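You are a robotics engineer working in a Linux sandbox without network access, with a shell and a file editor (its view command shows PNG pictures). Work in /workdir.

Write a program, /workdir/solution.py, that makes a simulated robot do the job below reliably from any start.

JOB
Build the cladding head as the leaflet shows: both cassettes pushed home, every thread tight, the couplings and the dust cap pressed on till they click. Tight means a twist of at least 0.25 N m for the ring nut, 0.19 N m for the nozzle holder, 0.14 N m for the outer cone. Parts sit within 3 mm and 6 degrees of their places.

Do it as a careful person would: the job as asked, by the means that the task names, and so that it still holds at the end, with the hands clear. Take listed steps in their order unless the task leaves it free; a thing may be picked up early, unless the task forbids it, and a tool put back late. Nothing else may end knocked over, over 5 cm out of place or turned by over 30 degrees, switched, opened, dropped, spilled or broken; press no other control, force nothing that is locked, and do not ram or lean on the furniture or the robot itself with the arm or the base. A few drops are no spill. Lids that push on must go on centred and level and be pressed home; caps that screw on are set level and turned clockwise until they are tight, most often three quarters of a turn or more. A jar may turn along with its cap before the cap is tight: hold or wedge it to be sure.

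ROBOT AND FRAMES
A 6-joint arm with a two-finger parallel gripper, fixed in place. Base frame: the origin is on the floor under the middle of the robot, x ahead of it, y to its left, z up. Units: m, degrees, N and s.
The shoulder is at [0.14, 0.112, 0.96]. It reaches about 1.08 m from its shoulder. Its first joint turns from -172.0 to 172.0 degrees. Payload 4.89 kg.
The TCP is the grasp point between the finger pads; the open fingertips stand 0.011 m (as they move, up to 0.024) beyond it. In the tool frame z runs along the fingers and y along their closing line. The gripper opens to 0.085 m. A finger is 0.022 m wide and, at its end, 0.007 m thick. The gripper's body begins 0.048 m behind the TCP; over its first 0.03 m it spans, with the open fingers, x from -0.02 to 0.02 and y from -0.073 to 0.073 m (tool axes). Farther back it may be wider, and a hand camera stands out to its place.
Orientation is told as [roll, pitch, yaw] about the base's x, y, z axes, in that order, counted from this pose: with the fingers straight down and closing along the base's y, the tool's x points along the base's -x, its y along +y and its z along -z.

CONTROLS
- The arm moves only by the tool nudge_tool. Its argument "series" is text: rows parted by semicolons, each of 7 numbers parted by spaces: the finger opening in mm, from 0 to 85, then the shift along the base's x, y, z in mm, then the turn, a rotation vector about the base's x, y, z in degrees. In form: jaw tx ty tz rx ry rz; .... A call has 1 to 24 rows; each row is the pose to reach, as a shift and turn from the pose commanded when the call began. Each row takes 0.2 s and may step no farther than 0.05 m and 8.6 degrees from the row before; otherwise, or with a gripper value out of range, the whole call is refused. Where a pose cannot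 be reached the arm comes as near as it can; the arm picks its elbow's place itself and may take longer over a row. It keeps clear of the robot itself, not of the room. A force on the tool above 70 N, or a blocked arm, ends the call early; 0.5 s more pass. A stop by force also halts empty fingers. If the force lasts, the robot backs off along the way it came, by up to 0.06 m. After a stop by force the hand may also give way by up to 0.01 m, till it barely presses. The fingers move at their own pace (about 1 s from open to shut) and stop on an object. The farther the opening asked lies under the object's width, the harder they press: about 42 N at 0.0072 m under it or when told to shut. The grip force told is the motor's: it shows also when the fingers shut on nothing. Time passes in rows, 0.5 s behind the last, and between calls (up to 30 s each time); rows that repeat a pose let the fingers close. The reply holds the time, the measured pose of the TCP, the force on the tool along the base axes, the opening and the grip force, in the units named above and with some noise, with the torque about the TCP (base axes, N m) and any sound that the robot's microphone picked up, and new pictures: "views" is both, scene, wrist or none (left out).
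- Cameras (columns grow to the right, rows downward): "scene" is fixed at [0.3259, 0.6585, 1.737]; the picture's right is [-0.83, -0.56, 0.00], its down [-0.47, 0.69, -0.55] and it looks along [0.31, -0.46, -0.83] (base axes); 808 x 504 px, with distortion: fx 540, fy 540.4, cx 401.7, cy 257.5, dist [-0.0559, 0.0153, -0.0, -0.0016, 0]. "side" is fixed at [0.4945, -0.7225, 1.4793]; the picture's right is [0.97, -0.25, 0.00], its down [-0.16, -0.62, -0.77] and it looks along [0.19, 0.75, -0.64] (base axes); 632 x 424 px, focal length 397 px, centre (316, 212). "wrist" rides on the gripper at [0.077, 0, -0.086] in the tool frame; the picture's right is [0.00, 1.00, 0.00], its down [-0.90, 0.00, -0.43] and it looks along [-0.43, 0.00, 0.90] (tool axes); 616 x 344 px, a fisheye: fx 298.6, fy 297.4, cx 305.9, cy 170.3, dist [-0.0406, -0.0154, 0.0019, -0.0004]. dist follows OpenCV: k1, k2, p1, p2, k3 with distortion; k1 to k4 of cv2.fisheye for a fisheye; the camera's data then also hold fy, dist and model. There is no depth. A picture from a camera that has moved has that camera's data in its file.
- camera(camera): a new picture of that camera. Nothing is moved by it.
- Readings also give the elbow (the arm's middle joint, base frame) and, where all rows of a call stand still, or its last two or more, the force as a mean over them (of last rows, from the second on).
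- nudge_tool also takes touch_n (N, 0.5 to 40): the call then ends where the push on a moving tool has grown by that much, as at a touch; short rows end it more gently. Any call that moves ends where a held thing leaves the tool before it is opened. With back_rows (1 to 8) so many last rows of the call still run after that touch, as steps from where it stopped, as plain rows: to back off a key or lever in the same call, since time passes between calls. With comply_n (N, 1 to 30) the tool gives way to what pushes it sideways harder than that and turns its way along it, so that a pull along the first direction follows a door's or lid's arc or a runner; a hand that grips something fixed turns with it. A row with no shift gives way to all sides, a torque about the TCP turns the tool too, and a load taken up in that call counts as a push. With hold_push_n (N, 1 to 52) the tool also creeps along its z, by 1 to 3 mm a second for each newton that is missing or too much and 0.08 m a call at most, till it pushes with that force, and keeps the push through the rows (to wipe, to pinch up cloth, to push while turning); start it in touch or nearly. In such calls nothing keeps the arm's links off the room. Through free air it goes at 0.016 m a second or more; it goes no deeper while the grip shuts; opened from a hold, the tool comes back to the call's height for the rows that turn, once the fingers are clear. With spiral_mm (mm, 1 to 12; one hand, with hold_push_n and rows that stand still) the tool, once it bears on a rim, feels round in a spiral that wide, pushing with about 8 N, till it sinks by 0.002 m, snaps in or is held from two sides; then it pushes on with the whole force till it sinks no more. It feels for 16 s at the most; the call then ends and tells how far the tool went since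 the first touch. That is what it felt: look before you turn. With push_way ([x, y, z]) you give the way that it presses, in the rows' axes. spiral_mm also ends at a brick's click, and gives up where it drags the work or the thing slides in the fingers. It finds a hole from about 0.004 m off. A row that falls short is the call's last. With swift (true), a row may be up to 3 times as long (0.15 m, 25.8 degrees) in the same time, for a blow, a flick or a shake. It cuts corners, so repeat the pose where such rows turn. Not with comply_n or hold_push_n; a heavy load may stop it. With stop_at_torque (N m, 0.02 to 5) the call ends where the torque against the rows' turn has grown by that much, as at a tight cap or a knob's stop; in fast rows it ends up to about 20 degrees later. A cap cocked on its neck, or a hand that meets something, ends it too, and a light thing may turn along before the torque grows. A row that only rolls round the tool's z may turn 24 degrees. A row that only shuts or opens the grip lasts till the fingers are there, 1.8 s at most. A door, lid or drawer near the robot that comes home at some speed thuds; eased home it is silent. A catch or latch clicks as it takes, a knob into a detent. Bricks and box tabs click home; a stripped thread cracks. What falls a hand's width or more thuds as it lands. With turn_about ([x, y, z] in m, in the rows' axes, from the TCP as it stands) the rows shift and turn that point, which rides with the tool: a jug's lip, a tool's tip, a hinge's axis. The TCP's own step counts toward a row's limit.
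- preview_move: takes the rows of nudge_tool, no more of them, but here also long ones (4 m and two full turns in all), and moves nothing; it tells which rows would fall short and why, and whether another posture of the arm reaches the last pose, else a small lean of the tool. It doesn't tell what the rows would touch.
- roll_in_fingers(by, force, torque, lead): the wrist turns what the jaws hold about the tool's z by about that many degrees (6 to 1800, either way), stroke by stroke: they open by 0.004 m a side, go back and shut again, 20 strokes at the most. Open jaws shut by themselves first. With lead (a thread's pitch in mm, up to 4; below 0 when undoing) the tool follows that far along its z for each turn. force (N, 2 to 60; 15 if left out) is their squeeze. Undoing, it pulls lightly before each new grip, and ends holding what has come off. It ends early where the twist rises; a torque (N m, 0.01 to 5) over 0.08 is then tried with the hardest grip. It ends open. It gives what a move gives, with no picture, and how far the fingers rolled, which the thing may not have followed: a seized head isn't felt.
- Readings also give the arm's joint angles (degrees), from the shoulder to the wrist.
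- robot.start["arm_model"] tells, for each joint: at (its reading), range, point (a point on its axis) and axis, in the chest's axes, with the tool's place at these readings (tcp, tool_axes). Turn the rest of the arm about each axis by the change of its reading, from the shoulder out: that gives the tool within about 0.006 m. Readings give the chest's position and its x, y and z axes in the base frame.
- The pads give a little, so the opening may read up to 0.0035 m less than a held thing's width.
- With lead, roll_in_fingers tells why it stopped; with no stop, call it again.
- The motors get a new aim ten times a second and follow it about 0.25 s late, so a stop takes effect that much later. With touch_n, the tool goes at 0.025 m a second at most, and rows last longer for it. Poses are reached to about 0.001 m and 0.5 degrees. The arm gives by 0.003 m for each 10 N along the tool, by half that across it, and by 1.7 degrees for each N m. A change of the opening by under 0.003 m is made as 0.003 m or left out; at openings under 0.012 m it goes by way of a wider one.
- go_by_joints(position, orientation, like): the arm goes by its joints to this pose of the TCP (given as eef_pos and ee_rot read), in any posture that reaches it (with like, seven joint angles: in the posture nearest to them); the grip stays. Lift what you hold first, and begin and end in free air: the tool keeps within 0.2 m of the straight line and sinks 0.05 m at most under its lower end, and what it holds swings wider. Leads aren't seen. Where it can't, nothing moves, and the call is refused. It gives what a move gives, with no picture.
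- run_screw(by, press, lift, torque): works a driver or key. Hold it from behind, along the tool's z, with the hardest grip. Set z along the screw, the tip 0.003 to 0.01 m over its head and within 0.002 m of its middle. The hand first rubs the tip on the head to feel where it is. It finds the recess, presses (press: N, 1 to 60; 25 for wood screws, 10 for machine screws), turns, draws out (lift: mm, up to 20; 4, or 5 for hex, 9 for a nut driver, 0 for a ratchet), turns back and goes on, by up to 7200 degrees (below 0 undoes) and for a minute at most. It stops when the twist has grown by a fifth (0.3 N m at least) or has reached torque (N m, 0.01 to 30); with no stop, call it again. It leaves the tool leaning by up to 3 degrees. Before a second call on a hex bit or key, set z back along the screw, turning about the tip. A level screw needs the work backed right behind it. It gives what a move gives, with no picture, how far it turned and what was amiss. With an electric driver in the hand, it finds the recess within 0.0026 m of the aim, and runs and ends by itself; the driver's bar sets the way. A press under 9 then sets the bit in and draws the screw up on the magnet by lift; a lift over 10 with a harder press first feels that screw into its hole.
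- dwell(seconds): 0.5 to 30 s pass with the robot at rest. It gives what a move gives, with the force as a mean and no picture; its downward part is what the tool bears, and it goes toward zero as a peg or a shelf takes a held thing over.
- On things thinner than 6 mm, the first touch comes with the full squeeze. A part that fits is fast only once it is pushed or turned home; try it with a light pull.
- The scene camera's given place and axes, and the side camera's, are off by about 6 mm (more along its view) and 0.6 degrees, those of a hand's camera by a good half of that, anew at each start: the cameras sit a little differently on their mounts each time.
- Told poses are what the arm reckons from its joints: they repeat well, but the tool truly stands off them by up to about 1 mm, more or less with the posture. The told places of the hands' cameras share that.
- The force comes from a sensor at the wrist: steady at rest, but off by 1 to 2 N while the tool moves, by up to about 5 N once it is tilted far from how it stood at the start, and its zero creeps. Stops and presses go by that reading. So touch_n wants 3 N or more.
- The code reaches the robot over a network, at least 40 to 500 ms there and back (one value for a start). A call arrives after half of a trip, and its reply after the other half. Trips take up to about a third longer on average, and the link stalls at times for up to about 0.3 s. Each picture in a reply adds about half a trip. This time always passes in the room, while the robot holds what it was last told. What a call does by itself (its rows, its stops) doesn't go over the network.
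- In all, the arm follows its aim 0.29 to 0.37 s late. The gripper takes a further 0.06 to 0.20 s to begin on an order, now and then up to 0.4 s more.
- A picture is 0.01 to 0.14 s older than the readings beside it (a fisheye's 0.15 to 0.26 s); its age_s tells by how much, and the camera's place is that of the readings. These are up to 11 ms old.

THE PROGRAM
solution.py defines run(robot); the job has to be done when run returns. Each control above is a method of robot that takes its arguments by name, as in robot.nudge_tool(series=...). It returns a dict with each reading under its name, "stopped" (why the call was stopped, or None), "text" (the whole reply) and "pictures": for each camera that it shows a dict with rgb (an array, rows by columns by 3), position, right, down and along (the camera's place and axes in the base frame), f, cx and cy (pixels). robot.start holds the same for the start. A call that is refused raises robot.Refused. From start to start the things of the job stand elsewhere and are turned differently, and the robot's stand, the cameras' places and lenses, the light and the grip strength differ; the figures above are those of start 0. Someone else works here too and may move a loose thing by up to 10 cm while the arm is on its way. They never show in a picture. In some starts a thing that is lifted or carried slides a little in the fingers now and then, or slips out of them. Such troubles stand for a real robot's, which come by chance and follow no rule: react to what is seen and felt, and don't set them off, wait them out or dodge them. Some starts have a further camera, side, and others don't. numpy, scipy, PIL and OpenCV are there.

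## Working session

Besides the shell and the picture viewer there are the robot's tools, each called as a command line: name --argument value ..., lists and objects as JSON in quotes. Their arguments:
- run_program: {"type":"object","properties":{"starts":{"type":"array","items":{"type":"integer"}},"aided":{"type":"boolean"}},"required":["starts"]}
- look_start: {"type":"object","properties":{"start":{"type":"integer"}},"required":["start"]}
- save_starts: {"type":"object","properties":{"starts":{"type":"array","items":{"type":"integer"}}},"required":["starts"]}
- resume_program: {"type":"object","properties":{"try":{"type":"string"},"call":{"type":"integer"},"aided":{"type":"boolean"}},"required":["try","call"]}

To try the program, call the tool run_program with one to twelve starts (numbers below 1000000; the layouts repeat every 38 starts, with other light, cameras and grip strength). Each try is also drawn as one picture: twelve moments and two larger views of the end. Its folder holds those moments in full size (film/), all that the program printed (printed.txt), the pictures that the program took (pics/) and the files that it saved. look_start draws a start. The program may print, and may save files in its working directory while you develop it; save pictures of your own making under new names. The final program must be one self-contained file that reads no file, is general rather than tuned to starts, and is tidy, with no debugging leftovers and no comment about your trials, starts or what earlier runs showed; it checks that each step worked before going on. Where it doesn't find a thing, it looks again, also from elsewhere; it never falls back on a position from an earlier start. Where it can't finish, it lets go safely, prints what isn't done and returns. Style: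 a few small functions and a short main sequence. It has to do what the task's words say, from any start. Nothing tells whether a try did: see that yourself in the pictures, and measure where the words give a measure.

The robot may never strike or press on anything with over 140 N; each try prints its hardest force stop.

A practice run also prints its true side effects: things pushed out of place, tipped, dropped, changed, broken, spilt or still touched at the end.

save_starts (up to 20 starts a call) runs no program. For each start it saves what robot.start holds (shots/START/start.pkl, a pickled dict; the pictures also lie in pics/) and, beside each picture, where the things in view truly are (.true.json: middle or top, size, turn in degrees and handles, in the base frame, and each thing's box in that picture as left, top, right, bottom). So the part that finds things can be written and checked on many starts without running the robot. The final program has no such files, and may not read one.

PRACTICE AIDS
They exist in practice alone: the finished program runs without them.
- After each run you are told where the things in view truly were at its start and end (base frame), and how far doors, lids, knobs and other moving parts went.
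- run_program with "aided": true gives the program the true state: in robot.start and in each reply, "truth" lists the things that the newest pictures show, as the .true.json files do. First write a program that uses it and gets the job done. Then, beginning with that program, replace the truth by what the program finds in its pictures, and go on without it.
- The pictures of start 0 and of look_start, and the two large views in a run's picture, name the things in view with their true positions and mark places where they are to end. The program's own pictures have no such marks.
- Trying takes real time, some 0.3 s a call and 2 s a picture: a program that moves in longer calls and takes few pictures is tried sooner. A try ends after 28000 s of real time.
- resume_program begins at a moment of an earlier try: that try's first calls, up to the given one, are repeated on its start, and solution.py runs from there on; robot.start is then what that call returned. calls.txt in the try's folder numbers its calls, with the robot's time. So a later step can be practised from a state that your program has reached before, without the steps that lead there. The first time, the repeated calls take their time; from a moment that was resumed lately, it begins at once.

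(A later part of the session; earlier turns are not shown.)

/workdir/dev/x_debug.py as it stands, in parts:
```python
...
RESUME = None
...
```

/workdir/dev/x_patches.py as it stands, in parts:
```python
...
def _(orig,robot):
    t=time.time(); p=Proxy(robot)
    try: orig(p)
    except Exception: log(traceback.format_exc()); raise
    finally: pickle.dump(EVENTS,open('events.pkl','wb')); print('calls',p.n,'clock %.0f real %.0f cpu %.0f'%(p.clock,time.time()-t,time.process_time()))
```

```bash
cd /workdir/dev; cat > mkd.sh <<'EOF'
#!/bin/bash
# debug build; optional argument: state file to resume from
cd /workdir/dev; R=None; [ -n "$1" ] && R="\"$(realpath /workdir/$1)\""
(cat m[0-9]*.py; sed '/^exec(open/d' x_debug.py | sed "s#^RESUME = None#RESUME = $R#"; cat x_patches.py) > ../solution.py; python3 -m py_compile ../solution.py && rm -rf ../__pycache__
EOF
./mkd.sh; grep -n "^RESUME" ../solution.py
```

```text
1562:RESUME = None
```

run_program --starts '[0]'

```text
start 0: the program ran to its end; ended at 1429 s after 364 calls; force stops 0; side effects: none; picture: runs/017_start0/film.png
truly, at the start (base frame, m): lens cassette middle [0.7, 0.108, 0.747], turned 117.0 degrees; window cassette middle [0.652, -0.073, 0.747], turned 95.0 degrees; insulator ring middle [0.611, 0.493, 0.745], turned 137.0 degrees; cooling jacket middle [0.884, 0.306, 0.751], turned 43.0 degrees; spacer ring middle [0.65, 0.216, 0.745], turned -90.0 degrees; jet carrier middle [0.822, 0.566, 0.755], turned 86.0 degrees; gas diffuser middle [0.795, 0.409, 0.745], turned -98.0 degrees; inner cone middle [0.844, 0.032, 0.758], turned 54.0 degrees; powder jet middle [0.927, 0.046, 0.764], turned -91.0 degrees; powder jet middle [0.937, -0.225, 0.764], turned -65.0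 degrees; powder jet middle [0.707, 0.008, 0.764], turned 55.0 degrees; powder jet middle [0.638, -0.178, 0.764], turned -5.0 degrees; blue coupling middle [0.63, -0.019, 0.748], turned 6.0 degrees; red coupling middle [0.672, -0.369, 0.748], turned -24.0 degrees; green coupling middle [0.588, -0.155, 0.748], turned -94.0 degrees; ring nut middle [0.908, 0.173, 0.747], turned -82.0 degrees
truly, at the end (base frame, m): lens cassette middle [0.802, 0.151, 0.765], turned -90.0 degrees; window cassette middle [0.802, 0.15, 0.789], turned -90.0 degrees; insulator ring middle [0.825, 0.15, 0.811], turned 63.0 degrees; cooling jacket middle [0.825, 0.151, 0.827], turned -138.0 degrees; spacer ring middle [0.825, 0.15, 0.843], turned -105.0 degrees; jet carrier middle [0.825, 0.15, 0.863], turned 90.0 degrees; gas diffuser middle [0.824, 0.15, 0.877], turned -112.0 degrees; inner cone middle [0.825, 0.15, 0.936], turned -24.0 degrees; powder jet middle [0.86, 0.185, 0.883], turned 29.0 degrees; powder jet middle [0.791, 0.116, 0.883], turned 9.0 degrees; powder jet middle [0.86, 0.116, 0.883], turned 26.0 degrees; powder jet middle [0.79, 0.185, 0.883], turned -20.0 degrees; blue coupling middle [0.805, 0.213, 0.813], turned 91.0 degrees; red coupling middle [0.845, 0.212, 0.813], turned 95.0 degrees; green coupling middle [0.825, 0.088, 0.813], turned -78.0 degrees; ring nut middle [0.825, 0.15, 0.889], turned -71.0 degrees
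The cladding head is built.
calls 364 clock 1428 real 528 cpu 71
```

View /workdir/runs/017_start0/film.png

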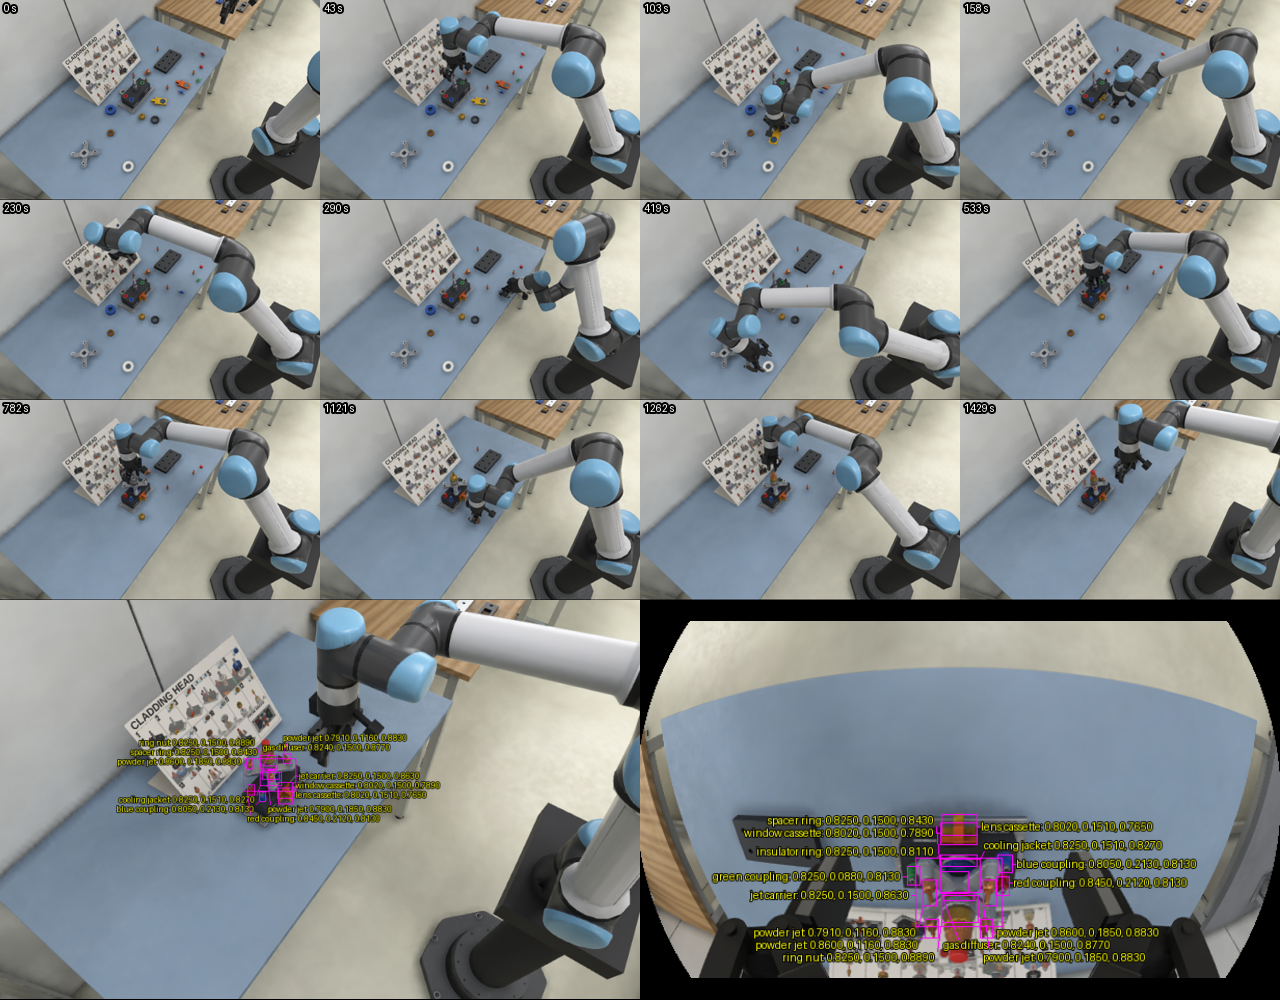

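```bash
cd /workdir/runs/017_start0; grep -v '^       \[' trace.txt | grep -v "^    [a-z]" | cut -c1-210 | head -230
```

```text
SURVEY 18s body [825.24 150.13 740.01  -0.01  -0.01   0.03] mount [ 0.12 -0.43  4.58  0.09 -0.03  0.02] leaf [146.94 -34.14   2.25] rack (825 -180 750.0 t0 h0)
== 0 lens cassette call 13 t 51
 PLAN 14.7s lens cassette ASIDE (660 365 747.5 t0 h106) 0.28 1.09 0d 0u w 14 open 28 from (700 108 747.5 t0 h-153)
  confirm lens cassette [-0.13  0.31  0.  ] [-0.   0.  -0.1] match 0.94 like 0.66
  in hand [0.02 0.27 0.19 0.09 0.43 0.4 ] match 0.94 
      ![22] nudge touch_n=3.5 p [669.3 333.  766. ] gap 14.0/5.80 g 34 F [-0.4 -0.1  0.6] stopped in row 7: touch
  confirm lens cassette [0.38 0.03 0.  ] [-0.   -0.   -0.43] match 0.98 like 0.77
 PLAN 1.3s lens cassette seat 0.78 0.78 10d 10d w 14 open 28 from (660 366 747.5 t0 h106)
  confirm lens cassette [-0.08  0.21  0.  ] [ 0.   -0.   -0.01] match 0.71 like 0.75
  in hand [ 0.4  -0.07 -0.83  0.01  0.35 -0.13] match 0.66 
   left 64.5 [-64.45   0.22  -0.15   0.01   0.31   0.24]
      ![34] nudge touch_n=4 p [764.8 150.8 785.7] gap 14.0/5.80 g 29 F [-1.1 -0.7 -0.9] stopped in row 17: touch
   left 0.5 [-0.45  0.68 -0.67  0.01  0.31  0.24]
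   left 0.5 [-0.45  0.68 -0.67  0.01  0.31  0.24]
  seated lens cassette 1.21 match 0.57
== 1 window cassette call 41 t 158
 PLAN 1.4s window cassette seat 0.71 0.71 5d 5d w 14 open 28 from (652 -73 747.5 t0 h-175)
  confirm window cassette [-0.36 -0.28  0.  ] [ 0.    0.   -0.09] match 0.84 like 0.66
  in hand [ 0.76 -0.03 -0.52 -0.    0.42 -0.02] match 0.69 
   left 64.0 [-64.05   0.06  -0.1    0.01  -0.09   0.3 ]
      ![52] nudge touch_n=4 p [766.6 150.4 809.2] gap 14.0/5.80 g 28 F [-1.5  0.7 -0.6] stopped in row 17: touch
   left -0.3 [ 0.25  0.32 -0.52  0.01 -0.09  0.3 ]
   left -0.3 [ 0.25  0.32 -0.52  0.01 -0.09  0.3 ]
  seated window cassette 0.39 match 0.63
== 2 red coupling call 59 t 206
 PLAN 1.4s red coupling seat 0.10 0.10 45d 45u w 16 open 30 from (672 -370 747.9 t90 h156)
  confirm red coupling [ 0.68 -0.1   0.  ] [-0.   -0.   -0.11] match 0.80 like 0.61
  in hand [-0.51  0.07 -1.16 -0.01  0.59 -0.01] match 0.72 
   left 13.8 [ 0.63 -0.03 13.83  0.1   0.01  0.11]
      ![69] nudge touch_n=4 p [845.4 230.1 839.2] gap 16.0/7.80 g 42 F [-0.9 -1.4  0.9] stopped in row 5: touch
   left 6.0 [1.23 0.24 6.03 0.17 0.01 0.18]
      ![70] nudge hold_push_n=9 spiral_mm=3.5 p [845.  229.5 831.8] gap 16.0/7.80 g 42 F [-0.2 -1.2  1.6] the tool went since the first touch: [-0.0004, -0.0011, -0.0059] | stopped in row 4: it sank and bears a
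   left -0.7 [ 3.02  0.57 -0.71 -0.26 -1.9   3.08]
  seated red coupling -1.64 match 0.41
      ![75] nudge touch_n=4 p [845.4 212.  862.2] gap 0.0/0.00 g 30 F [-0.6  0.8  0. ] stopped in row 7: touch
      ![85] nudge  p [845.7 212.6 857.1] gap 0.0/0.00 g 32 F [-3.4  1.4 17.2] heard: snap
== 3 blue coupling call 87 t 278
 PLAN 1.2s blue coupling seat 0.08 0.08 40d 50u w 16 open 30 from (630 -19 747.9 t90 h-174)
  confirm blue coupling [ 0.76 -0.03  0.  ] [-0.    0.   -0.37] match 0.86 like 0.64
  in hand [-0.73  0.03 -0.21 -0.01  2.15 -0.01] match 0.54 
   left 14.3 [-0.93  0.36 14.33  0.21 -0.09  0.12]
      ![97] nudge touch_n=4 p [805.2 231.3 839.1] gap 16.0/7.80 g 28 F [-0.2 -0.8 -0.6] stopped in row 5: touch
   left 6.7 [-0.23  0.06  6.73  0.21 -0.09  0.12]
      ![98] nudge hold_push_n=9 spiral_mm=3.5 p [804.4 231.6 830.7] gap 16.0/7.80 g 29 F [ 1.5 -0.3  0. ] the tool went since the first touch: [-0.0008, 0.0001, -0.0059] | stopped in row 4: it sank and bears ag
   left -1.1 [ 0.54 -0.53 -1.08  1.12 -1.81 -0.92]
  seated blue coupling -2.54 match 0.46
      ![103] nudge touch_n=4 p [805.6 212.1 862.2] gap 0.0/0.00 g 33 F [-0.7  0.2  0.2] stopped in row 7: touch
      ![111] nudge  p [806.3 212.2 857. ] gap 0.0/0.00 g 32 F [-0.4 -1.8 13.1] heard: snap
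== 4 green coupling call 113 t 346
 PLAN 1.2s green coupling seat 0.11 0.11 35d 55u w 16 open 30 from (589 -155 747.9 t90 h90)
  confirm green coupling [-0.62 -0.55  0.  ] [ 0.  -0.  -3.6] match 0.83 like 0.58
  in hand [-0.63  0.08 -0.43  0.02  2.38  0.02] match 0.56 
   left 14.4 [ 0.26 -0.45 14.41 -0.18 -0.11  0.  ]
      ![122] nudge touch_n=4 p [830.4  69.  838.7] gap 16.0/7.80 g 28 F [-0.9  1.2  0. ] stopped in row 4: touch
   left 6.6 [ 0.03 -0.11  6.61 -0.12 -0.11  0.08]
      ![123] nudge hold_push_n=9 spiral_mm=3.5 p [830.9  67.8 830.3] gap 16.0/7.80 g 28 F [-1.5  1.6  0.8] the tool went since the first touch: [0.0006, -0.0012, -0.0061] | stopped in row 4: it sank and bears a
   left -1.2 [-0.27 -0.35 -1.22  0.52 -1.72 -1.23]
  seated green coupling -3.26 match 0.40
      ![128] nudge touch_n=4 p [825.6  88.4 862.3] gap 0.0/0.00 g 34 F [ 0.  -0.4  0.1] stopped in row 6: touch
      ![137] nudge  p [825.7  88.6 856.9] gap 0.0/0.00 g 32 F [-5.4  0.1 15.5] heard: snap
== 5 insulator ring call 139 t 411
 PLAN 2.2s insulator ring seat 0.07 0.07 35u 35u w 52 open 66 from (611 493 745.0 t0 h0)
  confirm insulator ring [ 0.39  0.31 -0.  ] [-0.  0.  0.] match 0.89 like 0.90
  in hand [-0.33  0.21 -0.19 -0.07 -0.23 -0.05] match 0.78 
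   left 106.5 [ -0.09   0.04 106.47   0.09   0.19  -0.03]
      ![148] nudge touch_n=4 p [827.8 145.2 893.7] gap 52.0/44.0 g 40 F [-0.3  0.6 -1.4] stopped in row 13: touch
   left 61.8 [-0.38  0.33 61.77  0.09  0.19 -0.03]
      ![149] nudge hold_push_n=9 spiral_mm=3.5 p [827.5 145.4 832. ] gap 52.0/44.0 g 41 F [0.4 1.9 0.2] the tool went since the first touch: [-0.0006, -0.0002, 0.0001] | stopped in row 4: it sank and bears agai
   left 0.1 [ 0.05  0.41  0.09 -0.24 -0.01  0.64]
  seated insulator ring 1.24 match 0.94
== 6 cooling jacket call 151 t 456
 PLAN 2.5s cooling jacket seat 0.51 0.51 35u 35u w 56 open 70 from (884 306 751.0 t0 h-0)
  confirm cooling jacket [-0.48  0.13 -0.  ] [-0. -0.  0.] match 0.89 like 0.88
  in hand [0.02 0.15 0.24 0.01 1.52 0.02] match 0.79 
   left 96.0 [ 0.4  -0.45 95.98  0.09  0.09  0.01]
      ![163] nudge touch_n=4 p [827.8 146.5 841.6] gap 56.0/48.0 g 41 F [-0.7  0.3  0.7] stopped in row 1: touch
   left 0.1 [ 0.11 -0.41  0.08  0.01  0.09 -0.05]
   left 0.1 [ 0.11 -0.41  0.08  0.01  0.09 -0.05]
  seated cooling jacket -0.22 match 0.84
== 7 spacer ring call 165 t 505
 PLAN 1.2s spacer ring seat 0.86 0.86 0u 0d w 46 open 60 from (650 216 745.0 t0 h0)
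  confirm spacer ring [ 0.12  0.44 -0.  ] [ 0.  0. -0.] match 0.83 like 0.72
  in hand [-1.02  0.15  1.42 -0.08 -1.12 -0.01] match 0.68 
   left 73.7 [-0.54  0.48 73.69 -0.11 -0.11  0.07]
      ![174] nudge touch_n=4 p [825.7 149.7 862.8] gap 46.0/38.0 g 34 F [ 0.1 -0.5  0.1] stopped in row 20: touch
   left 0.2 [-0.13  0.47  0.19 -0.11 -0.11  0.07]
   left 0.2 [-0.13  0.47  0.19 -0.11 -0.11  0.07]
  seated spacer ring 0.84 match 0.55
== 8 jet carrier call 176 t 538
 PLAN 1.8s ring nut ASIDE (635 340 747.0 t0 h-149) 1.25 1.25 0d 0u w 42 open 56 from (908 173 747.0 t0 h-0)
  confirm ring nut [-0.07  0.09 -0.  ] [ 0.  0. -0.] match 0.86 like 0.72
  in hand [-0.82  0.13  0.54 -0.09 -0.91  0.  ] match 0.78 
      ![185] nudge touch_n=3.5 p [635.3 339.8 764.8] gap 41.6/34.0 g 41 F [-0.8 -0.7 -0.5] stopped in row 6: touch
  confirm ring nut [-0.15 -0.45  0.  ] [ 0. -0.  0.] match 0.80 like 0.72
 PLAN 1.1s jet carrier seat 1.04 1.04 15d 15d w 44 open 58 from (821 565 754.9 t0 h-4)
  confirm jet carrier [ 0.33  0.07 -0.  ] [-0.    0.    0.01] match 0.79 like 0.70
  in hand [-0.27  0.21  0.51 -0.05  0.03 -0.03] match 0.75 
   left 64.6 [ 0.61 -0.02 64.59 -0.27 -0.12 -0.04]
      ![196] nudge touch_n=4 p [826.4 151.5 884.5] gap 43.9/36.2 g 42 F [-0.2 -0.4 -2.8] stopped in row 17: touch
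   left 0.7 [ 0.16  0.03  0.69 -0.2  -0.05 -0.01]
   left 0.7 [ 0.16  0.03  0.69 -0.2  -0.05 -0.01]
  seated jet carrier 0.19 match 0.74
== 9 gas diffuser call 198 t 602
 PLAN 1.0s gas diffuser seat 0.86 0.86 0d 0d w 36 open 50 from (795 409 745.0 t0 h-0)
  confirm gas diffuser [ 0.25  0.38 -0.  ] [ 0. -0. -0.] match 0.93 like 0.81
  in hand [-1.18  0.18  1.54 -0.01 -1.5  -0.  ] match 0.74 CHANGED
   left 40.3 [ 0.06 -0.3  40.33 -0.22  0.19  0.28]
      ![207] nudge touch_n=4 p [825.6 149.9 926.4] gap 35.6/28.0 g 41 F [ 1.  -0.4 -1. ] stopped in row 6: touch
   left 27.6 [-0.64 -0.1  27.63 -0.22  0.19  0.28]
      ![208] nudge hold_push_n=9 spiral_mm=3.5 p [825.5 150.2 897.3] gap 35.6/28.0 g 41 F [ 0.8 -1.7  0.4] the tool went since the first touch: [0.0001, 0.0005, -0.0002] | stopped in row 4: it sank and bears ag
   left -1.5 [-0.54 -0.21 -1.47  0.18  0.19 -0.3 ]
  seated gas diffuser -0.60 match 0.74
== 10 ring nut call 210 t 644
 PLAN 1.0s ring nut seat 1.25 1.25 0d 0d w 42 open 56 from (635 339 747.0 t0 h-150)
  confirm ring nut [-0.25 -0.03  0.  ] [ 0. -0. -0.] match 0.77 like 0.73
  in hand [-1.41  0.11  1.51 -0.08 -3.4  -0.  ] match 0.76 CHANGED
   left 21.1 [-0.25  0.16 21.14 -0.39  0.19 -0.33]
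      ![219] nudge touch_n=4 p [825.6 150.3 915.3] gap 41.6/34.0 g 41 F [ 0.6 -0.8 -2.6] stopped in row 6: touch
   left -0.8 [-0.69 -0.2  -0.76 -0.29  0.29 -0.32]
   left -0.8 [-0.69 -0.2  -0.76 -0.29  0.29 -0.32]
      ![220] roll_ by=720 force=15 torque=0.3625 lead=1.5 p [826.1 150.2 912.9] gap 62.0/- g 0 F [-0.6 -1.3 -0.7] fingers rolled: 720.0 | strokes: 6
      ![222] roll_ by=720 force=15 torque=0.3625 lead=1.5 p [826.3 150.2 911.8] gap 62.0/- g 0 F [-0.1 -0.9 -0.8] fingers rolled: 720.0 | strokes: 6
      ![224] roll_ by=720 force=15 torque=0.3625 lead=1.5 p [825.4 150.4 908.5] gap 62.0/- g 0 F [-0.3 -0.4 -0.7] fingers rolled: 720.0 | strokes: 6
      ![226] roll_ by=720 force=15 torque=0.3625 lead=1.5 p [825.8 150.3 907.3] gap 62.0/- g 0 F [-1.  -0.5 -0.9] fingers rolled: 9.0 | strokes: 2 | stopped: the twist at the wrist rose to the torque asked for
      ![228] roll_ by=720 force=15 torque=0.3625 lead=1.5 p [825.2 150.3 907.6] gap 62.0/- g 0 F [-0.3 -0.4 -1.3] fingers rolled: 0.0 | strokes: 2 | stopped: the twist at the wrist rose to the torque asked for
  seated ring nut -1.47 match 0.49
== 11 nozzle holder call 231 t 878
 PLAN 1.1s nozzle holder seat 1.25 1.25 0d 0d w 34 open 48 from (718 243 754.0 t0 h0)
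  confirm nozzle holder [ 0.07  0.12 -0.  ] [ 0. -0.  0.] match 0.74 like 0.73
  in hand [-1.44  0.2   1.58  0.12  1.37 -0.  ] match 0.74 CHANGED
   left 9.0 [-0.31  0.31  8.95  0.01  0.22 -0.14]
      ![240] nudge touch_n=4 p [824.8 150.2 928.7] gap 33.5/26.0 g 42 F [ 3.5  1.2 -3.1] stopped in row 3: touch
   left -1.6 [-1.26 -0.24 -1.64 -0.09  0.31 -0.13]
   left -1.6 [-1.26 -0.24 -1.64 -0.09  0.31 -0.13]
      ![241] roll_ by=720 force=15 torque=0.27549999999999997 lead=1.5 p [824.6 150.3 926.2] gap 51.2/- g 0 F [-0.2 -0.3 -0.7] fingers rolled: 720.0 | strokes: 6
      ![243] roll_ by=720 force=15 torque=0.27549999999999997 lead=1.5 p [825.1 150.3 925.8] gap 51.2/- g 0 F [ 0.3 -0.9 -1.2] fingers rolled: 332.0 | strokes: 5 | stopped: the twist at the wrist rose to the to
      ![245] roll_ by=720 force=15 torque=0.27549999999999997 lead=1.5 p [823.5 150.2 925.9] gap 51.2/- g 0 F [ 0.3 -1.  -1. ] fingers rolled: 0.0 | strokes: 2 | stopped: the twist at the wrist rose to the torq
  seated nozzle holder -0.07 match 0.69
== 12 inner cone call 248 t 1017
 PLAN 0.9s inner cone seat 0.53 0.53 5u 5u w 16 open 30 from (845 31 758.2 t0 h0)
  confirm inner cone [-0.18 -0.09 -0.  ] [0. 0. 0.] match 0.75 like 0.78
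  in hand [ 0.22  0.04 -0.02  0.02  3.04  0.  ] match 0.56 
   left 12.0 [-0.23 -0.18 11.98 -0.01 -0.11  0.03]
      ![257] nudge touch_n=4 p [818.6 150.5 951.2] gap 16.0/8.00 g 25 F [ 0.1 -0.7 -0.5] stopped in row 4: touch
   left -0.3 [-0.03 -0.28 -0.32 -0.01 -0.11  0.03]
   left -0.3 [-0.03 -0.28 -0.32 -0.01 -0.11  0.03]
  seated inner cone -0.92 match 0.50
== 13 outer cone call 259 t 1046
 PLAN 1.2s outer cone ASIDE (635 215 751.6 t110 h155) -2.00 1.07 0d 0u w 30 open 44 from (879 -24 751.6 t110 h67)
  confirm outer cone [-0.39 -0.32  0.  ] [ 0.   -0.    1.74] match 0.73 like 0.83
  in hand [ 1.34  0.19 -0.76  0.01  3.91 -0.01] match 0.84 
      ![269] nudge touch_n=3.5 p [646.6 209.7 776.3] gap 30.0/22.0 g 41 F [ 0.4 -0.6 -0.8] stopped in row 6: touch
  confirm outer cone [0.01 1.95 0.  ] [0.   0.   2.77] match 0.81 like 0.85
 PLAN 0.2s outer cone ASIDE (635 215 758.4 t0 h-130) -1.50 -1.00 50d 60u w 30 open 44 from (636 217 751.6 t110 h158)
  confirm outer cone [1.63 0.14 0.  ] [ 0.    0.   -0.43] match 0.56 like 0.76
  in hand [ 1.65  0.14 -2.54 -0.13  1.07 -0.23] match 0.60 CHANGED
      ![281] nudge touch_n=3.5 p [646.1 228.  762.3] gap 29.6/22.0 g 41 F [ 1.  -1.5 -0.2] stopped in row 6: touch
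  confirm outer cone [-0.19 -0.74  0.  ] [ 0. -0.  0.] match 0.68 like 0.74
 PLAN 0.1s outer cone seat 0.98 0.98 0d 0d w 30 open 44 from (635 215 758.4 t0 h-130)
  confirm outer cone [0.82 0.31 0.  ] [-0.  0. -0.] match 0.75 like 0.77
  in hand [ 0.85  0.2  -1.94 -0.1  -0.82 -0.  ] match 0.64 CHANGED
   left 38.0 [ 0.45  0.17 38.04 -0.51  0.31 -0.15]
      ![292] nudge touch_n=4 p [826.9 150.4 946.7] gap 30.0/22.0 g 41 F [-0.2 -0.7 -1.3] stopped in row 11: touch
   left 0.9 [ 0.53 -0.41  0.86 -0.21 -0.09 -0.15]
   left 0.9 [ 0.53 -0.41  0.86 -0.21 -0.09 -0.15]
      ![293] roll_ by=720 force=15 torque=0.203 lead=1.5 p [825.  150.5 944.7] gap 45.2/- g 0 F [ 0.  -0.5 -1. ] fingers rolled: 720.0 | strokes: 6
      ![295] roll_ by=720 force=15 torque=0.203 lead=1.5 p [825.1 150.5 941.8] gap 45.2/- g 0 F [ 0.6 -0.6 -1.1] fingers rolled: 359.0 | strokes: 5 | stopped: the twist at the wrist rose to the torque asked for
      ![297] roll_ by=720 force=15 torque=0.203 lead=1.5 p [827.9 150.  941.5] gap 45.2/- g 0 F [ 0.5 -0.6 -0.6] fingers rolled: 1.0 | strokes: 2 | stopped: the twist at the wrist rose to the torque asked for
  seated outer cone 0.93 match 0.69
== 14 powder jet call 300 t 1256
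 PLAN 0.3s powder jet seat 1.13 1.13 10u 5d w 14 open 28 from (928 46 763.7 t0 h-0)
  confirm powder jet [ 0.11  0.13 -0.  ] [-0. -0.  0.] match 0.75 like 0.74
  in hand [-0.06  0.12  0.23  0.1  -0.98  0.03] match 0.31 
   left 18.9 [ 0.06 -0.24 18.85  0.04  0.1   0.18]
      ![310] nudge touch_n=4 p [853.4 177.9 900.9] gap 14.0/6.20 g 27 F [ 0.  -0.7  0.4] stopped in row 6: touch
   left 0.2 [0.01 0.25 0.2  0.04 0.1  0.18]
   left 0.2 [0.01 0.25 0.2  0.04 0.1  0.18]
  seated powder jet 0.00 match 0.00
== 15 powder jet call 312 t 1289
 PLAN 0.3s powder jet seat 1.17 1.17 10u 5d w 14 open 28 from (708 8 763.8 t0 h-0)
  confirm powder jet [ 0.09  0.53 -0.  ] [-0. -0.  0.] match 0.67 like 0.73
  in hand [ 0.45 -0.02  0.3   0.01 -1.9   0.  ] match 0.30 
   left 18.6 [-0.48  0.61 18.63 -0.11  0.29 -0.36]
      ![321] nudge touch_n=4 p [853.1 122.3 901.4] gap 14.0/6.20 g 29 F [ 0.1 -0.4 -0.1] stopped in row 6: touch
   left -0.2 [ 0.09 -0.24 -0.17 -0.21  0.29 -0.37]
   left -0.2 [ 0.09 -0.24 -0.17 -0.21  0.29 -0.37]
  seated powder jet 0.00 match 0.00
== 16 powder jet call 323 t 1319
 PLAN 0.4s powder jet seat 1.12 1.12 10d 5u w 14 open 28 from (638 -178 763.8 t0 h0)
  confirm powder jet [ 0.28 -0.13 -0.  ] [-0.  0. -0.] match 0.80 like 0.78
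  in hand [ 0.44  0.25 -0.13  0.1   4.14 -0.03] match 0.61 CHANGED
   left 18.7 [-0.68  0.01 18.74  0.13  0.05 -0.25]
      ![332] nudge touch_n=4 p [798.4 176.6 914.2] gap 14.0/6.20 g 30 F [0.4 0.7 0.1] stopped in row 4: touch
   left 13.3 [-0.76  0.08 13.28  0.13  0.25 -0.25]
      ![333] nudge hold_push_n=9 spiral_mm=3.5 p [796.2 179.7 901.5] gap 14.0/6.20 g 31 F [ 0.7 -0.7  0.6] the tool went since the first touch: [-0.0023, 0.0025, -0.0126] | stopped in row 4: it sank and bears a
   left 0.0 [-0.87  0.75  0.03  0.15 -0.05 -0.35]
  seated powder jet -2.27 match 0.56
== 17 powder jet call 335 t 1352
 PLAN 0.4s powder jet seat 1.12 1.12 10d 5u w 14 open 28 from (936 -226 763.7 t0 h-0)
  confirm powder jet [ 0.82  0.33 -0.  ] [-0.  0. -0.] match 0.80 like 0.77
  in hand [ 0.42  0.17 -0.26  0.14  5.88 -0.04] match 0.63 CHANGED
   left 18.9 [-0.28  0.08 18.88 -0.13  0.38  0.06]
      ![344] nudge touch_n=4 p [798.4 123.2 915.6] gap 13.7/6.20 g 31 F [ 0.2 -1.1 -0.5] stopped in row 4: touch
   left 14.4 [-0.33  0.06 14.44 -0.15  0.48  0.16]
      ![345] nudge hold_push_n=9 spiral_mm=3.5 p [795.2 120.2 902.4] gap 13.7/6.20 g 30 F [ 1.  -0.1  0. ] the tool went since the first touch: [-0.0023, -0.002, -0.0122] | stopped in row 4: it sank and bears a
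   left 0.5 [-1.   -0.01  0.54 -0.44  0.28  0.08]
  seated powder jet -1.11 match 0.55
== 18 dust cap call 347 t 1386
 PLAN 0.1s dust cap seat 1.08 1.08 0d 0d w 20 open 34 from (626 -261 747.0 t0 h-0)
  confirm dust cap [ 0.01  0.04 -0.  ] [-0. -0.  0.] match 0.92 like 0.87
  in hand [-0.28  0.18  0.4  -0.01 -0.52  0.  ] match 0.87 
   left 12.8 [-0.02  0.21 12.79 -0.11  0.19  0.08]
      ![356] nudge touch_n=4 p [825.2 149.8 976.4] gap 20.0/14.8 g 24 F [ 1.5 -0.9  0.1] stopped in row 4: touch
   left 1.8 [-0.02  0.21  1.79 -0.11  0.19  0.08]
   left 1.8 [-0.02  0.21  1.79 -0.11  0.19  0.08]
      ![360] nudge  p [824.8 150.  975.2] gap 20.0/14.8 g 25 F [-1.1 -0.3  8.8] heard: snap
  seated dust cap 0.01 match 0.92
```

```bash
cd /workdir; cat > dev/sheet.py <<'EOF'
import sys,glob,cv2,numpy as np
d=sys.argv[1]; a,b=int(sys.argv[2]),int(sys.argv[3]); cols=int(sys.argv[4]) if len(sys.argv)>4 else 6
d=glob.glob(f'/workdir/runs/{d}')[0]
ims=[cv2.imread(f) for f in sorted(glob.glob(d+'/snaps/*.jpg')) if a<=int(f[-8:-4])<=b]
ims+=[ims[0]*0]*(-len(ims)%cols)
cv2.imwrite('/workdir/v/a.png',np.vstack([np.hstack(ims[i:i+cols]) for i in range(0,len(ims),cols)]))
EOF
python3 dev/sheet.py 017_start0 248 364 6
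sed -i "s/print('calls',p.n,/print('rss',__import__('resource').getrusage(0).ru_maxrss\/\/1024,'calls',p.n,/" dev/x_patches.py; dev/mkd.sh
```

```text
(no output)
```

View /workdir/v/a.png

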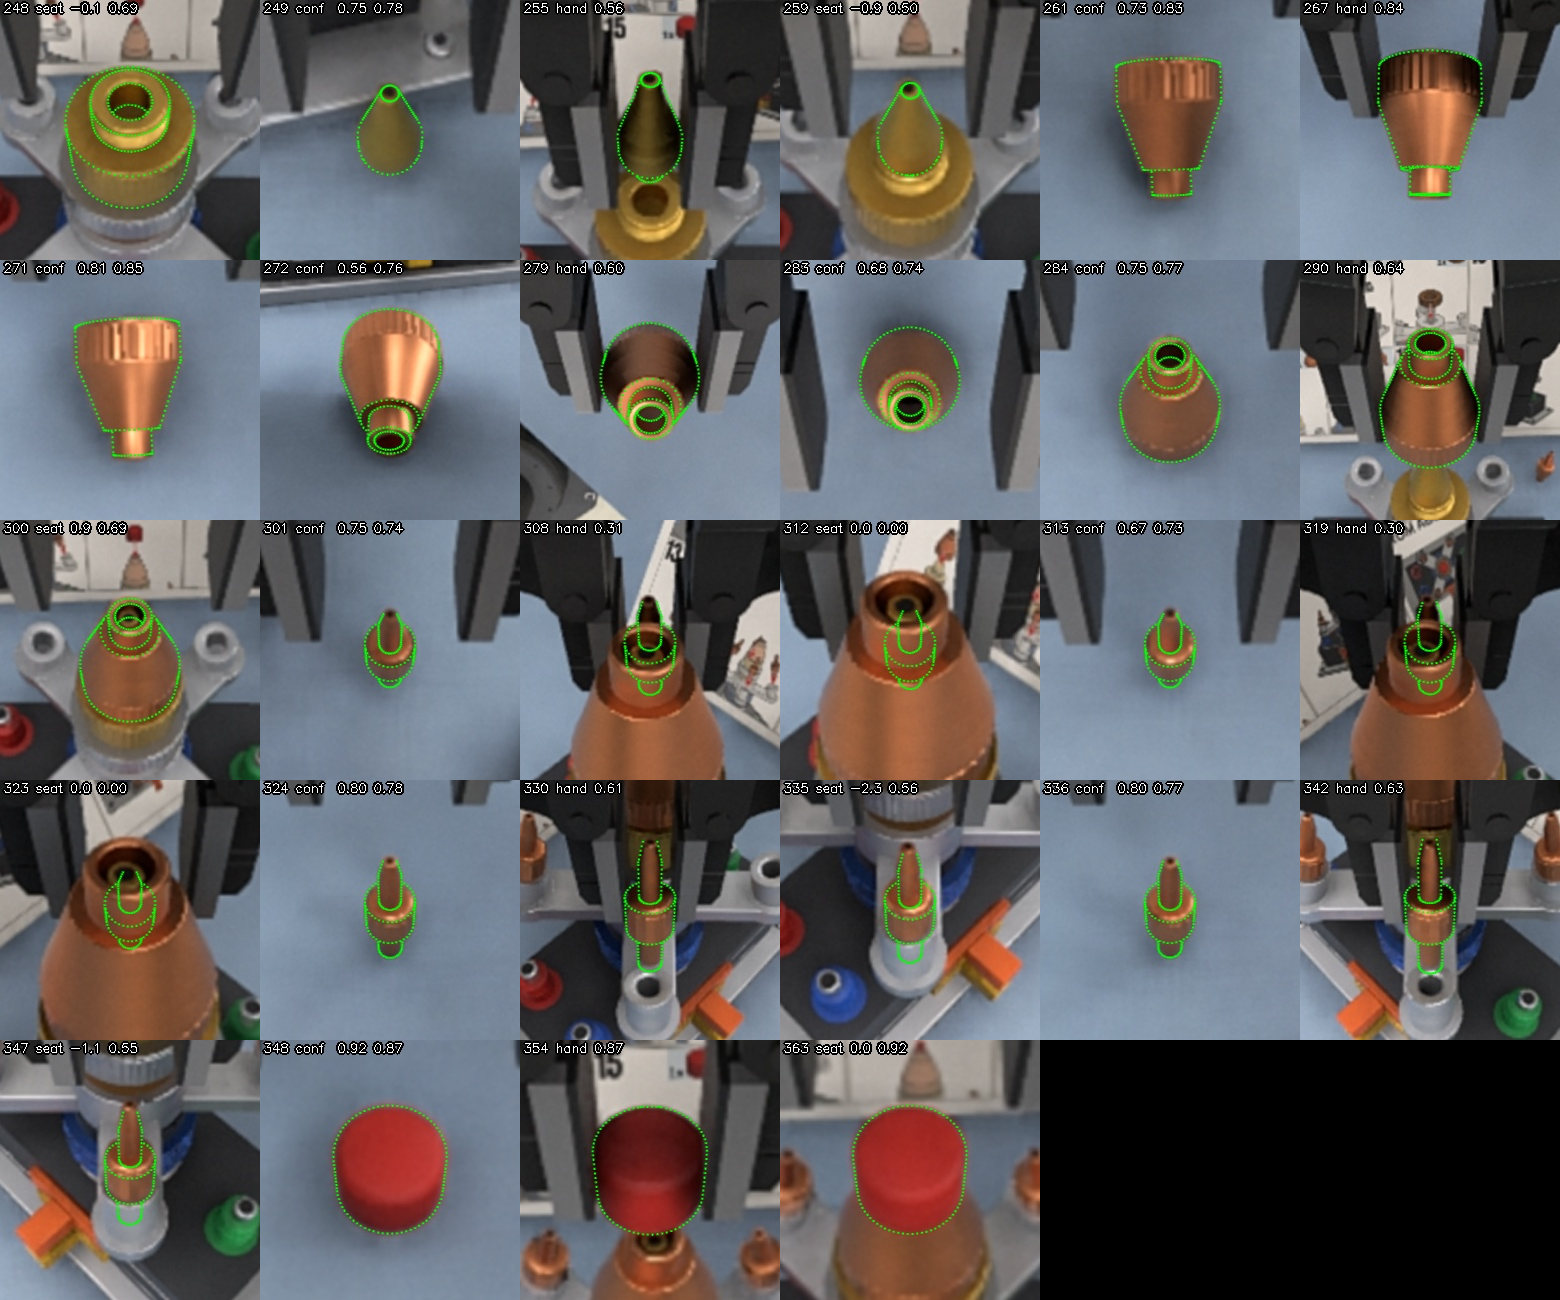

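run_program --starts '[1,4,6,14,22,30]'

```text
start 1: the program ran to its end; ended at 270 s after 107 calls; force stops 0; side effects: none; picture: runs/018_start1/film.png
truly, at the start (base frame, m): lens cassette middle [0.603, -0.181, 0.747], turned -7.0 degrees; window cassette middle [0.627, -0.59, 0.747], turned -69.0 degrees; insulator ring middle [0.673, -0.104, 0.745], turned 172.0 degrees; cooling jacket middle [0.748, -0.159, 0.751], turned -169.0 degrees; spacer ring middle [0.892, -0.258, 0.745], turned 12.0 degrees; jet carrier middle [0.956, -0.051, 0.755], turned -21.0 degrees; gas diffuser middle [0.721, -0.487, 0.745], turned -90.0 degrees; inner cone middle [0.555, -0.493, 0.758], turned -25.0 degrees; powder jet middle [0.566, -0.695, 0.764], turned 136.0 degrees; powder jet middle [0.468, -0.399, 0.764], turned 107.0 degrees; powder jet middle [0.502, -0.471, 0.764], turned 13.0 degrees; powder jet middle [0.445, -0.36, 0.764], turned 152.0 degrees; blue coupling middle [0.538, -0.756, 0.748], turned -41.0 degrees; red coupling middle [0.523, -0.606, 0.748], turned 167.0 degrees; green coupling middle [0.348, -0.509, 0.748], turned -99.0 degrees; ring nut middle [0.805, -0.33, 0.747], turned -32.0 degrees
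truly, at the end (base frame, m): lens cassette middle [0.638, -0.355, 0.765], turned -135.0 degrees; window cassette middle [0.638, -0.355, 0.789], turned -135.0 degrees; insulator ring middle [0.673, -0.104, 0.745], turned 172.0 degrees; cooling jacket middle [0.748, -0.159, 0.751], turned -169.0 degrees; spacer ring middle [0.892, -0.258, 0.745], turned 12.0 degrees; jet carrier middle [0.956, -0.051, 0.755], turned -21.0 degrees; gas diffuser middle [0.721, -0.487, 0.745], turned -90.0 degrees; inner cone middle [0.555, -0.493, 0.758], turned -25.0 degrees; powder jet middle [0.566, -0.695, 0.764], turned 136.0 degrees; powder jet middle [0.468, -0.399, 0.764], turned 107.0 degrees; powder jet middle [0.502, -0.471, 0.764], turned 13.0 degrees; powder jet middle [0.445, -0.36, 0.764], turned 152.0 degrees; blue coupling middle [0.538, -0.756, 0.748], turned -41.0 degrees; red coupling middle [0.713, -0.342, 0.818], turned 112.0 degrees; green coupling middle [0.348, -0.509, 0.748], turned -99.0 degrees; ring nut middle [0.805, -0.33, 0.747], turned -32.0 degrees
Stopped: the red coupling doesn't click. Not done: blue coupling, green coupling, insulator ring, cooling jacket, spacer ring, jet carrier, gas diffuser, ring nut, nozzle holder, inner cone, outer cone, powder jet, powder jet, powder jet, powder jet, dust cap.
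rss 361 calls 107 clock 270 real 174 cpu 34

start 4: the program ran to its end; ended at 1346 s after 372 calls; force stops 0; side effects: none; picture: runs/018_start4/film.png
truly, at the start (base frame, m): lens cassette middle [0.673, 0.305, 0.747], turned 158.0 degrees; window cassette middle [0.877, 0.118, 0.747], turned -4.0 degrees; insulator ring middle [0.659, 0.524, 0.745], turned 3.0 degrees; cooling jacket middle [0.875, 0.297, 0.751], turned 48.0 degrees; spacer ring middle [0.646, 0.626, 0.745], turned 172.0 degrees; jet carrier middle [0.625, 0.748, 0.755], turned -24.0 degrees; gas diffuser middle [0.857, 0.441, 0.745], turned -16.0 degrees; inner cone middle [0.64, 0.046, 0.772], turned -24.0 degrees; powder jet middle [0.605, -0.048, 0.764], turned -22.0 degrees; powder jet middle [0.994, 0.061, 0.764], turned -104.0 degrees; powder jet middle [0.693, 0.185, 0.764], turned 81.0 degrees; powder jet middle [0.619, -0.141, 0.764], turned 27.0 degrees; blue coupling middle [0.906, 0.202, 0.748], turned 63.0 degrees; red coupling middle [0.823, 0.116, 0.748], turned -97.0 degrees; green coupling middle [0.661, -0.006, 0.748], turned -161.0 degrees; ring nut middle [0.7, 0.133, 0.747], turned 114.0 degrees
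truly, at the end (base frame, m): lens cassette middle [0.752, 0.3, 0.765], turned -90.0 degrees; window cassette middle [0.751, 0.3, 0.789], turned -91.0 degrees; insulator ring middle [0.775, 0.3, 0.811], turned -8.0 degrees; cooling jacket middle [0.775, 0.3, 0.827], turned 64.0 degrees; spacer ring middle [0.775, 0.3, 0.843], turned 143.0 degrees; jet carrier middle [0.775, 0.3, 0.863], turned -89.0 degrees; gas diffuser middle [0.774, 0.3, 0.877], turned -31.0 degrees; inner cone middle [0.775, 0.3, 0.936], turned -12.0 degrees; powder jet middle [0.81, 0.265, 0.883], turned -52.0 degrees; powder jet middle [0.74, 0.334, 0.883], turned -146.0 degrees; powder jet middle [0.809, 0.335, 0.883], turned 127.0 degrees; powder jet middle [0.741, 0.265, 0.883], turned 103.0 degrees; blue coupling middle [0.755, 0.362, 0.813], turned 117.0 degrees; red coupling middle [0.795, 0.362, 0.813], turned 105.0 degrees; green coupling middle [0.775, 0.238, 0.813], turned -61.0 degrees; ring nut middle [0.775, 0.3, 0.889], turned 132.0 degrees
  trouble at 148: the arm was stopped on its way
  trouble at 183: the arm was stopped on its way
The cladding head is built.
rss 362 calls 372 clock 1346 real 587 cpu 47

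start 6: the program ran to its end; ended at 1393 s after 407 calls; force stops 0; side effects: none; picture: runs/018_start6/film.png
truly, at the start (base frame, m): lens cassette middle [0.819, 0.44, 0.747], turned 58.0 degrees; window cassette middle [0.603, 0.396, 0.747], turned -51.0 degrees; insulator ring middle [0.625, 0.23, 0.745], turned 23.0 degrees; cooling jacket middle [0.891, 0.254, 0.751], turned -120.0 degrees; spacer ring middle [0.559, 0.712, 0.745], turned -6.0 degrees; jet carrier middle [0.695, 0.619, 0.755], turned -3.0 degrees; gas diffuser middle [0.875, 0.351, 0.745], turned -106.0 degrees; inner cone middle [0.675, -0.004, 0.758], turned 13.0 degrees; powder jet middle [0.539, -0.115, 0.764], turned -11.0 degrees; powder jet middle [0.921, 0.116, 0.764], turned 7.0 degrees; powder jet middle [0.998, -0.098, 0.764], turned -63.0 degrees; powder jet middle [0.578, 0.027, 0.764], turned -165.0 degrees; blue coupling middle [0.722, 0.148, 0.748], turned 88.0 degrees; red coupling middle [0.71, 0.239, 0.75], turned 143.0 degrees; green coupling middle [0.555, 0.156, 0.748], turned -71.0 degrees; ring nut middle [0.592, 0.576, 0.747], turned -108.0 degrees
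truly, at the end (base frame, m): lens cassette middle [0.752, 0.3, 0.765], turned -90.0 degrees; window cassette middle [0.752, 0.3, 0.789], turned -90.0 degrees; insulator ring middle [0.775, 0.3, 0.811], turned -21.0 degrees; cooling jacket middle [0.775, 0.3, 0.827], turned -91.0 degrees; spacer ring middle [0.775, 0.3, 0.843], turned -35.0 degrees; jet carrier middle [0.775, 0.3, 0.863], turned 0.0 degrees; gas diffuser middle [0.775, 0.3, 0.877], turned -61.0 degrees; inner cone middle [0.775, 0.3, 0.936], turned 29.0 degrees; powder jet middle [0.81, 0.335, 0.883], turned -108.0 degrees; powder jet middle [0.81, 0.265, 0.883], turned 23.0 degrees; powder jet middle [0.74, 0.266, 0.883], turned -7.0 degrees; powder jet middle [0.741, 0.335, 0.883], turned -14.0 degrees; blue coupling middle [0.755, 0.362, 0.813], turned 106.0 degrees; red coupling middle [0.795, 0.362, 0.813], turned 142.0 degrees; green coupling middle [0.775, 0.238, 0.813], turned -52.0 degrees; ring nut middle [0.775, 0.3, 0.889], turned -139.0 degrees
  trouble at 296: the arm was stopped on its way
  trouble at 336: the arm was stopped on its way
The cladding head is built.
rss 363 calls 407 clock 1393 real 602 cpu 68

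start 14: the program ran to its end; ended at 1202 s after 342 calls; force stops 0; side effects: none; picture: runs/018_start14/film.png
truly, at the start (base frame, m): lens cassette middle [0.642, 0.219, 0.747], turned -165.0 degrees; window cassette middle [0.597, 0.354, 0.747], turned -159.0 degrees; insulator ring middle [0.932, 0.442, 0.745], turned -168.0 degrees; cooling jacket middle [0.894, 0.295, 0.751], turned -152.0 degrees; spacer ring middle [0.748, 0.389, 0.745], turned 10.0 degrees; jet carrier middle [0.794, 0.579, 0.755], turned 60.0 degrees; gas diffuser middle [0.679, 0.386, 0.745], turned 4.0 degrees; inner cone middle [0.761, -0.212, 0.758], turned -29.0 degrees; powder jet middle [0.54, 0.158, 0.764], turned -50.0 degrees; powder jet middle [0.625, -0.081, 0.764], turned -15.0 degrees; powder jet middle [0.726, -0.107, 0.764], turned 25.0 degrees; powder jet middle [0.837, -0.001, 0.769], turned 35.0 degrees; blue coupling middle [0.657, -0.028, 0.748], turned 126.0 degrees; red coupling middle [0.772, 0.085, 0.748], turned 140.0 degrees; green coupling middle [0.823, -0.204, 0.748], turned 0.0 degrees; ring nut middle [0.636, 0.6, 0.747], turned 156.0 degrees
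truly, at the end (base frame, m): lens cassette middle [0.752, 0.25, 0.765], turned -90.0 degrees; window cassette middle [0.752, 0.25, 0.789], turned -90.0 degrees; insulator ring middle [0.775, 0.251, 0.811], turned -3.0 degrees; cooling jacket middle [0.775, 0.251, 0.827], turned -121.0 degrees; spacer ring middle [0.775, 0.25, 0.843], turned -51.0 degrees; jet carrier middle [0.775, 0.25, 0.863], turned 0.0 degrees; gas diffuser middle [0.775, 0.25, 0.877], turned 4.0 degrees; inner cone middle [0.775, 0.25, 0.936], turned -3.0 degrees; powder jet middle [0.81, 0.215, 0.883], turned -96.0 degrees; powder jet middle [0.74, 0.285, 0.883], turned -45.0 degrees; powder jet middle [0.81, 0.285, 0.883], turned 86.0 degrees; powder jet middle [0.74, 0.215, 0.883], turned 97.0 degrees; blue coupling middle [0.755, 0.312, 0.813], turned -165.0 degrees; red coupling middle [0.795, 0.312, 0.813], turned 104.0 degrees; green coupling middle [0.775, 0.188, 0.813], turned -60.0 degrees; ring nut middle [0.775, 0.25, 0.889], turned 123.0 degrees
The cladding head is built.
rss 362 calls 342 clock 1202 real 499 cpu 41

start 22: the program ran to its end; ended at 1323 s after 345 calls; force stops 0; side effects: none; picture: runs/018_start22/film.png
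truly, at the start (base frame, m): lens cassette middle [0.655, 0.456, 0.747], turned 102.0 degrees; window cassette middle [0.642, 0.119, 0.747], turned -83.0 degrees; insulator ring middle [0.601, 0.648, 0.745], turned -126.0 degrees; cooling jacket middle [0.811, 0.488, 0.751], turned -140.0 degrees; spacer ring middle [0.701, 0.631, 0.745], turned -171.0 degrees; jet carrier middle [0.758, 0.76, 0.755], turned 104.0 degrees; gas diffuser middle [0.752, 0.396, 0.745], turned -23.0 degrees; inner cone middle [0.569, -0.09, 0.758], turned -31.0 degrees; powder jet middle [0.64, -0.06, 0.764], turned 11.0 degrees; powder jet middle [0.734, -0.104, 0.747], turned 101.0 degrees; powder jet middle [0.965, 0.255, 0.764], turned 145.0 degrees; powder jet middle [0.936, 0.128, 0.764], turned -4.0 degrees; blue coupling middle [0.938, 0.199, 0.748], turned -44.0 degrees; red coupling middle [0.663, 0.046, 0.748], turned 175.0 degrees; green coupling middle [1.017, -0.092, 0.748], turned 44.0 degrees; ring nut middle [0.951, 0.331, 0.747], turned 15.0 degrees
truly, at the end (base frame, m): lens cassette middle [0.802, 0.3, 0.765], turned -90.0 degrees; window cassette middle [0.802, 0.3, 0.789], turned -90.0 degrees; insulator ring middle [0.825, 0.3, 0.811], turned -157.0 degrees; cooling jacket middle [0.825, 0.3, 0.827], turned 25.0 degrees; spacer ring middle [0.825, 0.3, 0.843], turned 173.0 degrees; jet carrier middle [0.825, 0.3, 0.863], turned 90.0 degrees; gas diffuser middle [0.825, 0.3, 0.877], turned 7.0 degrees; inner cone middle [0.825, 0.3, 0.936], turned -6.0 degrees; powder jet middle [0.791, 0.335, 0.883], turned -17.0 degrees; powder jet middle [0.791, 0.265, 0.883], turned -80.0 degrees; powder jet middle [0.86, 0.335, 0.883], turned -35.0 degrees; powder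 jet middle [0.86, 0.265, 0.883], turned 41.0 degrees; blue coupling middle [0.805, 0.362, 0.813], turned -168.0 degrees; red coupling middle [0.845, 0.362, 0.812], turned 166.0 degrees; green coupling middle [0.825, 0.238, 0.813], turned -59.0 degrees; ring nut middle [0.825, 0.3, 0.889], turned 128.0 degrees
The cladding head is built.
rss 365 calls 345 clock 1323 real 532 cpu 41

start 30: the program ran to its end; ended at 1496 s after 412 calls; force stops 0; side effects: none; picture: runs/018_start30/film.png
truly, at the start (base frame, m): lens cassette middle [0.652, 0.621, 0.747], turned -77.0 degrees; window cassette middle [0.619, -0.009, 0.747], turned 55.0 degrees; insulator ring middle [0.626, 0.534, 0.745], turned -68.0 degrees; cooling jacket middle [0.669, 0.094, 0.751], turned -25.0 degrees; spacer ring middle [0.689, 0.392, 0.745], turned 172.0 degrees; jet carrier middle [0.882, 0.491, 0.755], turned 50.0 degrees; gas diffuser middle [0.784, 0.359, 0.745], turned -90.0 degrees; inner cone middle [0.883, -0.205, 0.758], turned -161.0 degrees; powder jet middle [0.857, -0.198, 0.747], turned 139.0 degrees; powder jet middle [0.67, 0.183, 0.764], turned 175.0 degrees; powder jet middle [0.739, -0.037, 0.764], turned -66.0 degrees; powder jet middle [0.613, -0.264, 0.764], turned -126.0 degrees; blue coupling middle [0.947, -0.087, 0.748], turned -2.0 degrees; red coupling middle [0.815, -0.355, 0.748], turned 68.0 degrees; green coupling middle [0.75, 0.022, 0.748], turned -23.0 degrees; ring nut middle [0.517, 0.297, 0.747], turned -10.0 degrees
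truly, at the end (base frame, m): lens cassette middle [0.752, 0.151, 0.765], turned -90.0 degrees; window cassette middle [0.752, 0.15, 0.789], turned -90.0 degrees; insulator ring middle [0.775, 0.15, 0.811], turned -83.0 degrees; cooling jacket middle [0.775, 0.15, 0.827], turned 100.0 degrees; spacer ring middle [0.775, 0.151, 0.843], turned 159.0 degrees; jet carrier middle [0.775, 0.151, 0.863], turned 0.0 degrees; gas diffuser middle [0.774, 0.15, 0.877], turned -104.0 degrees; inner cone middle [0.775, 0.15, 0.936], turned -120.0 degrees; powder jet middle [0.82, 0.024, 0.748], turned 145.0 degrees; powder jet middle [0.81, 0.115, 0.883], turned 161.0 degrees; powder jet middle [0.81, 0.186, 0.883], turned -8.0 degrees; powder jet middle [0.741, 0.185, 0.883], turned 154.0 degrees; blue coupling middle [0.755, 0.212, 0.813], turned 35.0 degrees; red coupling middle [0.795, 0.212, 0.813], turned 37.0 degrees; green coupling middle [0.775, 0.088, 0.813], turned -111.0 degrees; ring nut middle [0.775, 0.15, 0.889], turned -45.0 degrees
  trouble at 193: the arm was stopped on its way
  trouble at 217: the arm was stopped on its way
  trouble at 362: the arm was stopped on its way
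  trouble at 386: the powder jet was missed
  trouble at 396: the powder jet was missed
  trouble at 407: the arm was stopped on its way
Stopped: no way to get hold of the powder jet. Not done: powder jet, dust cap.
rss 361 calls 412 clock 1496 real 599 cpu 54
```

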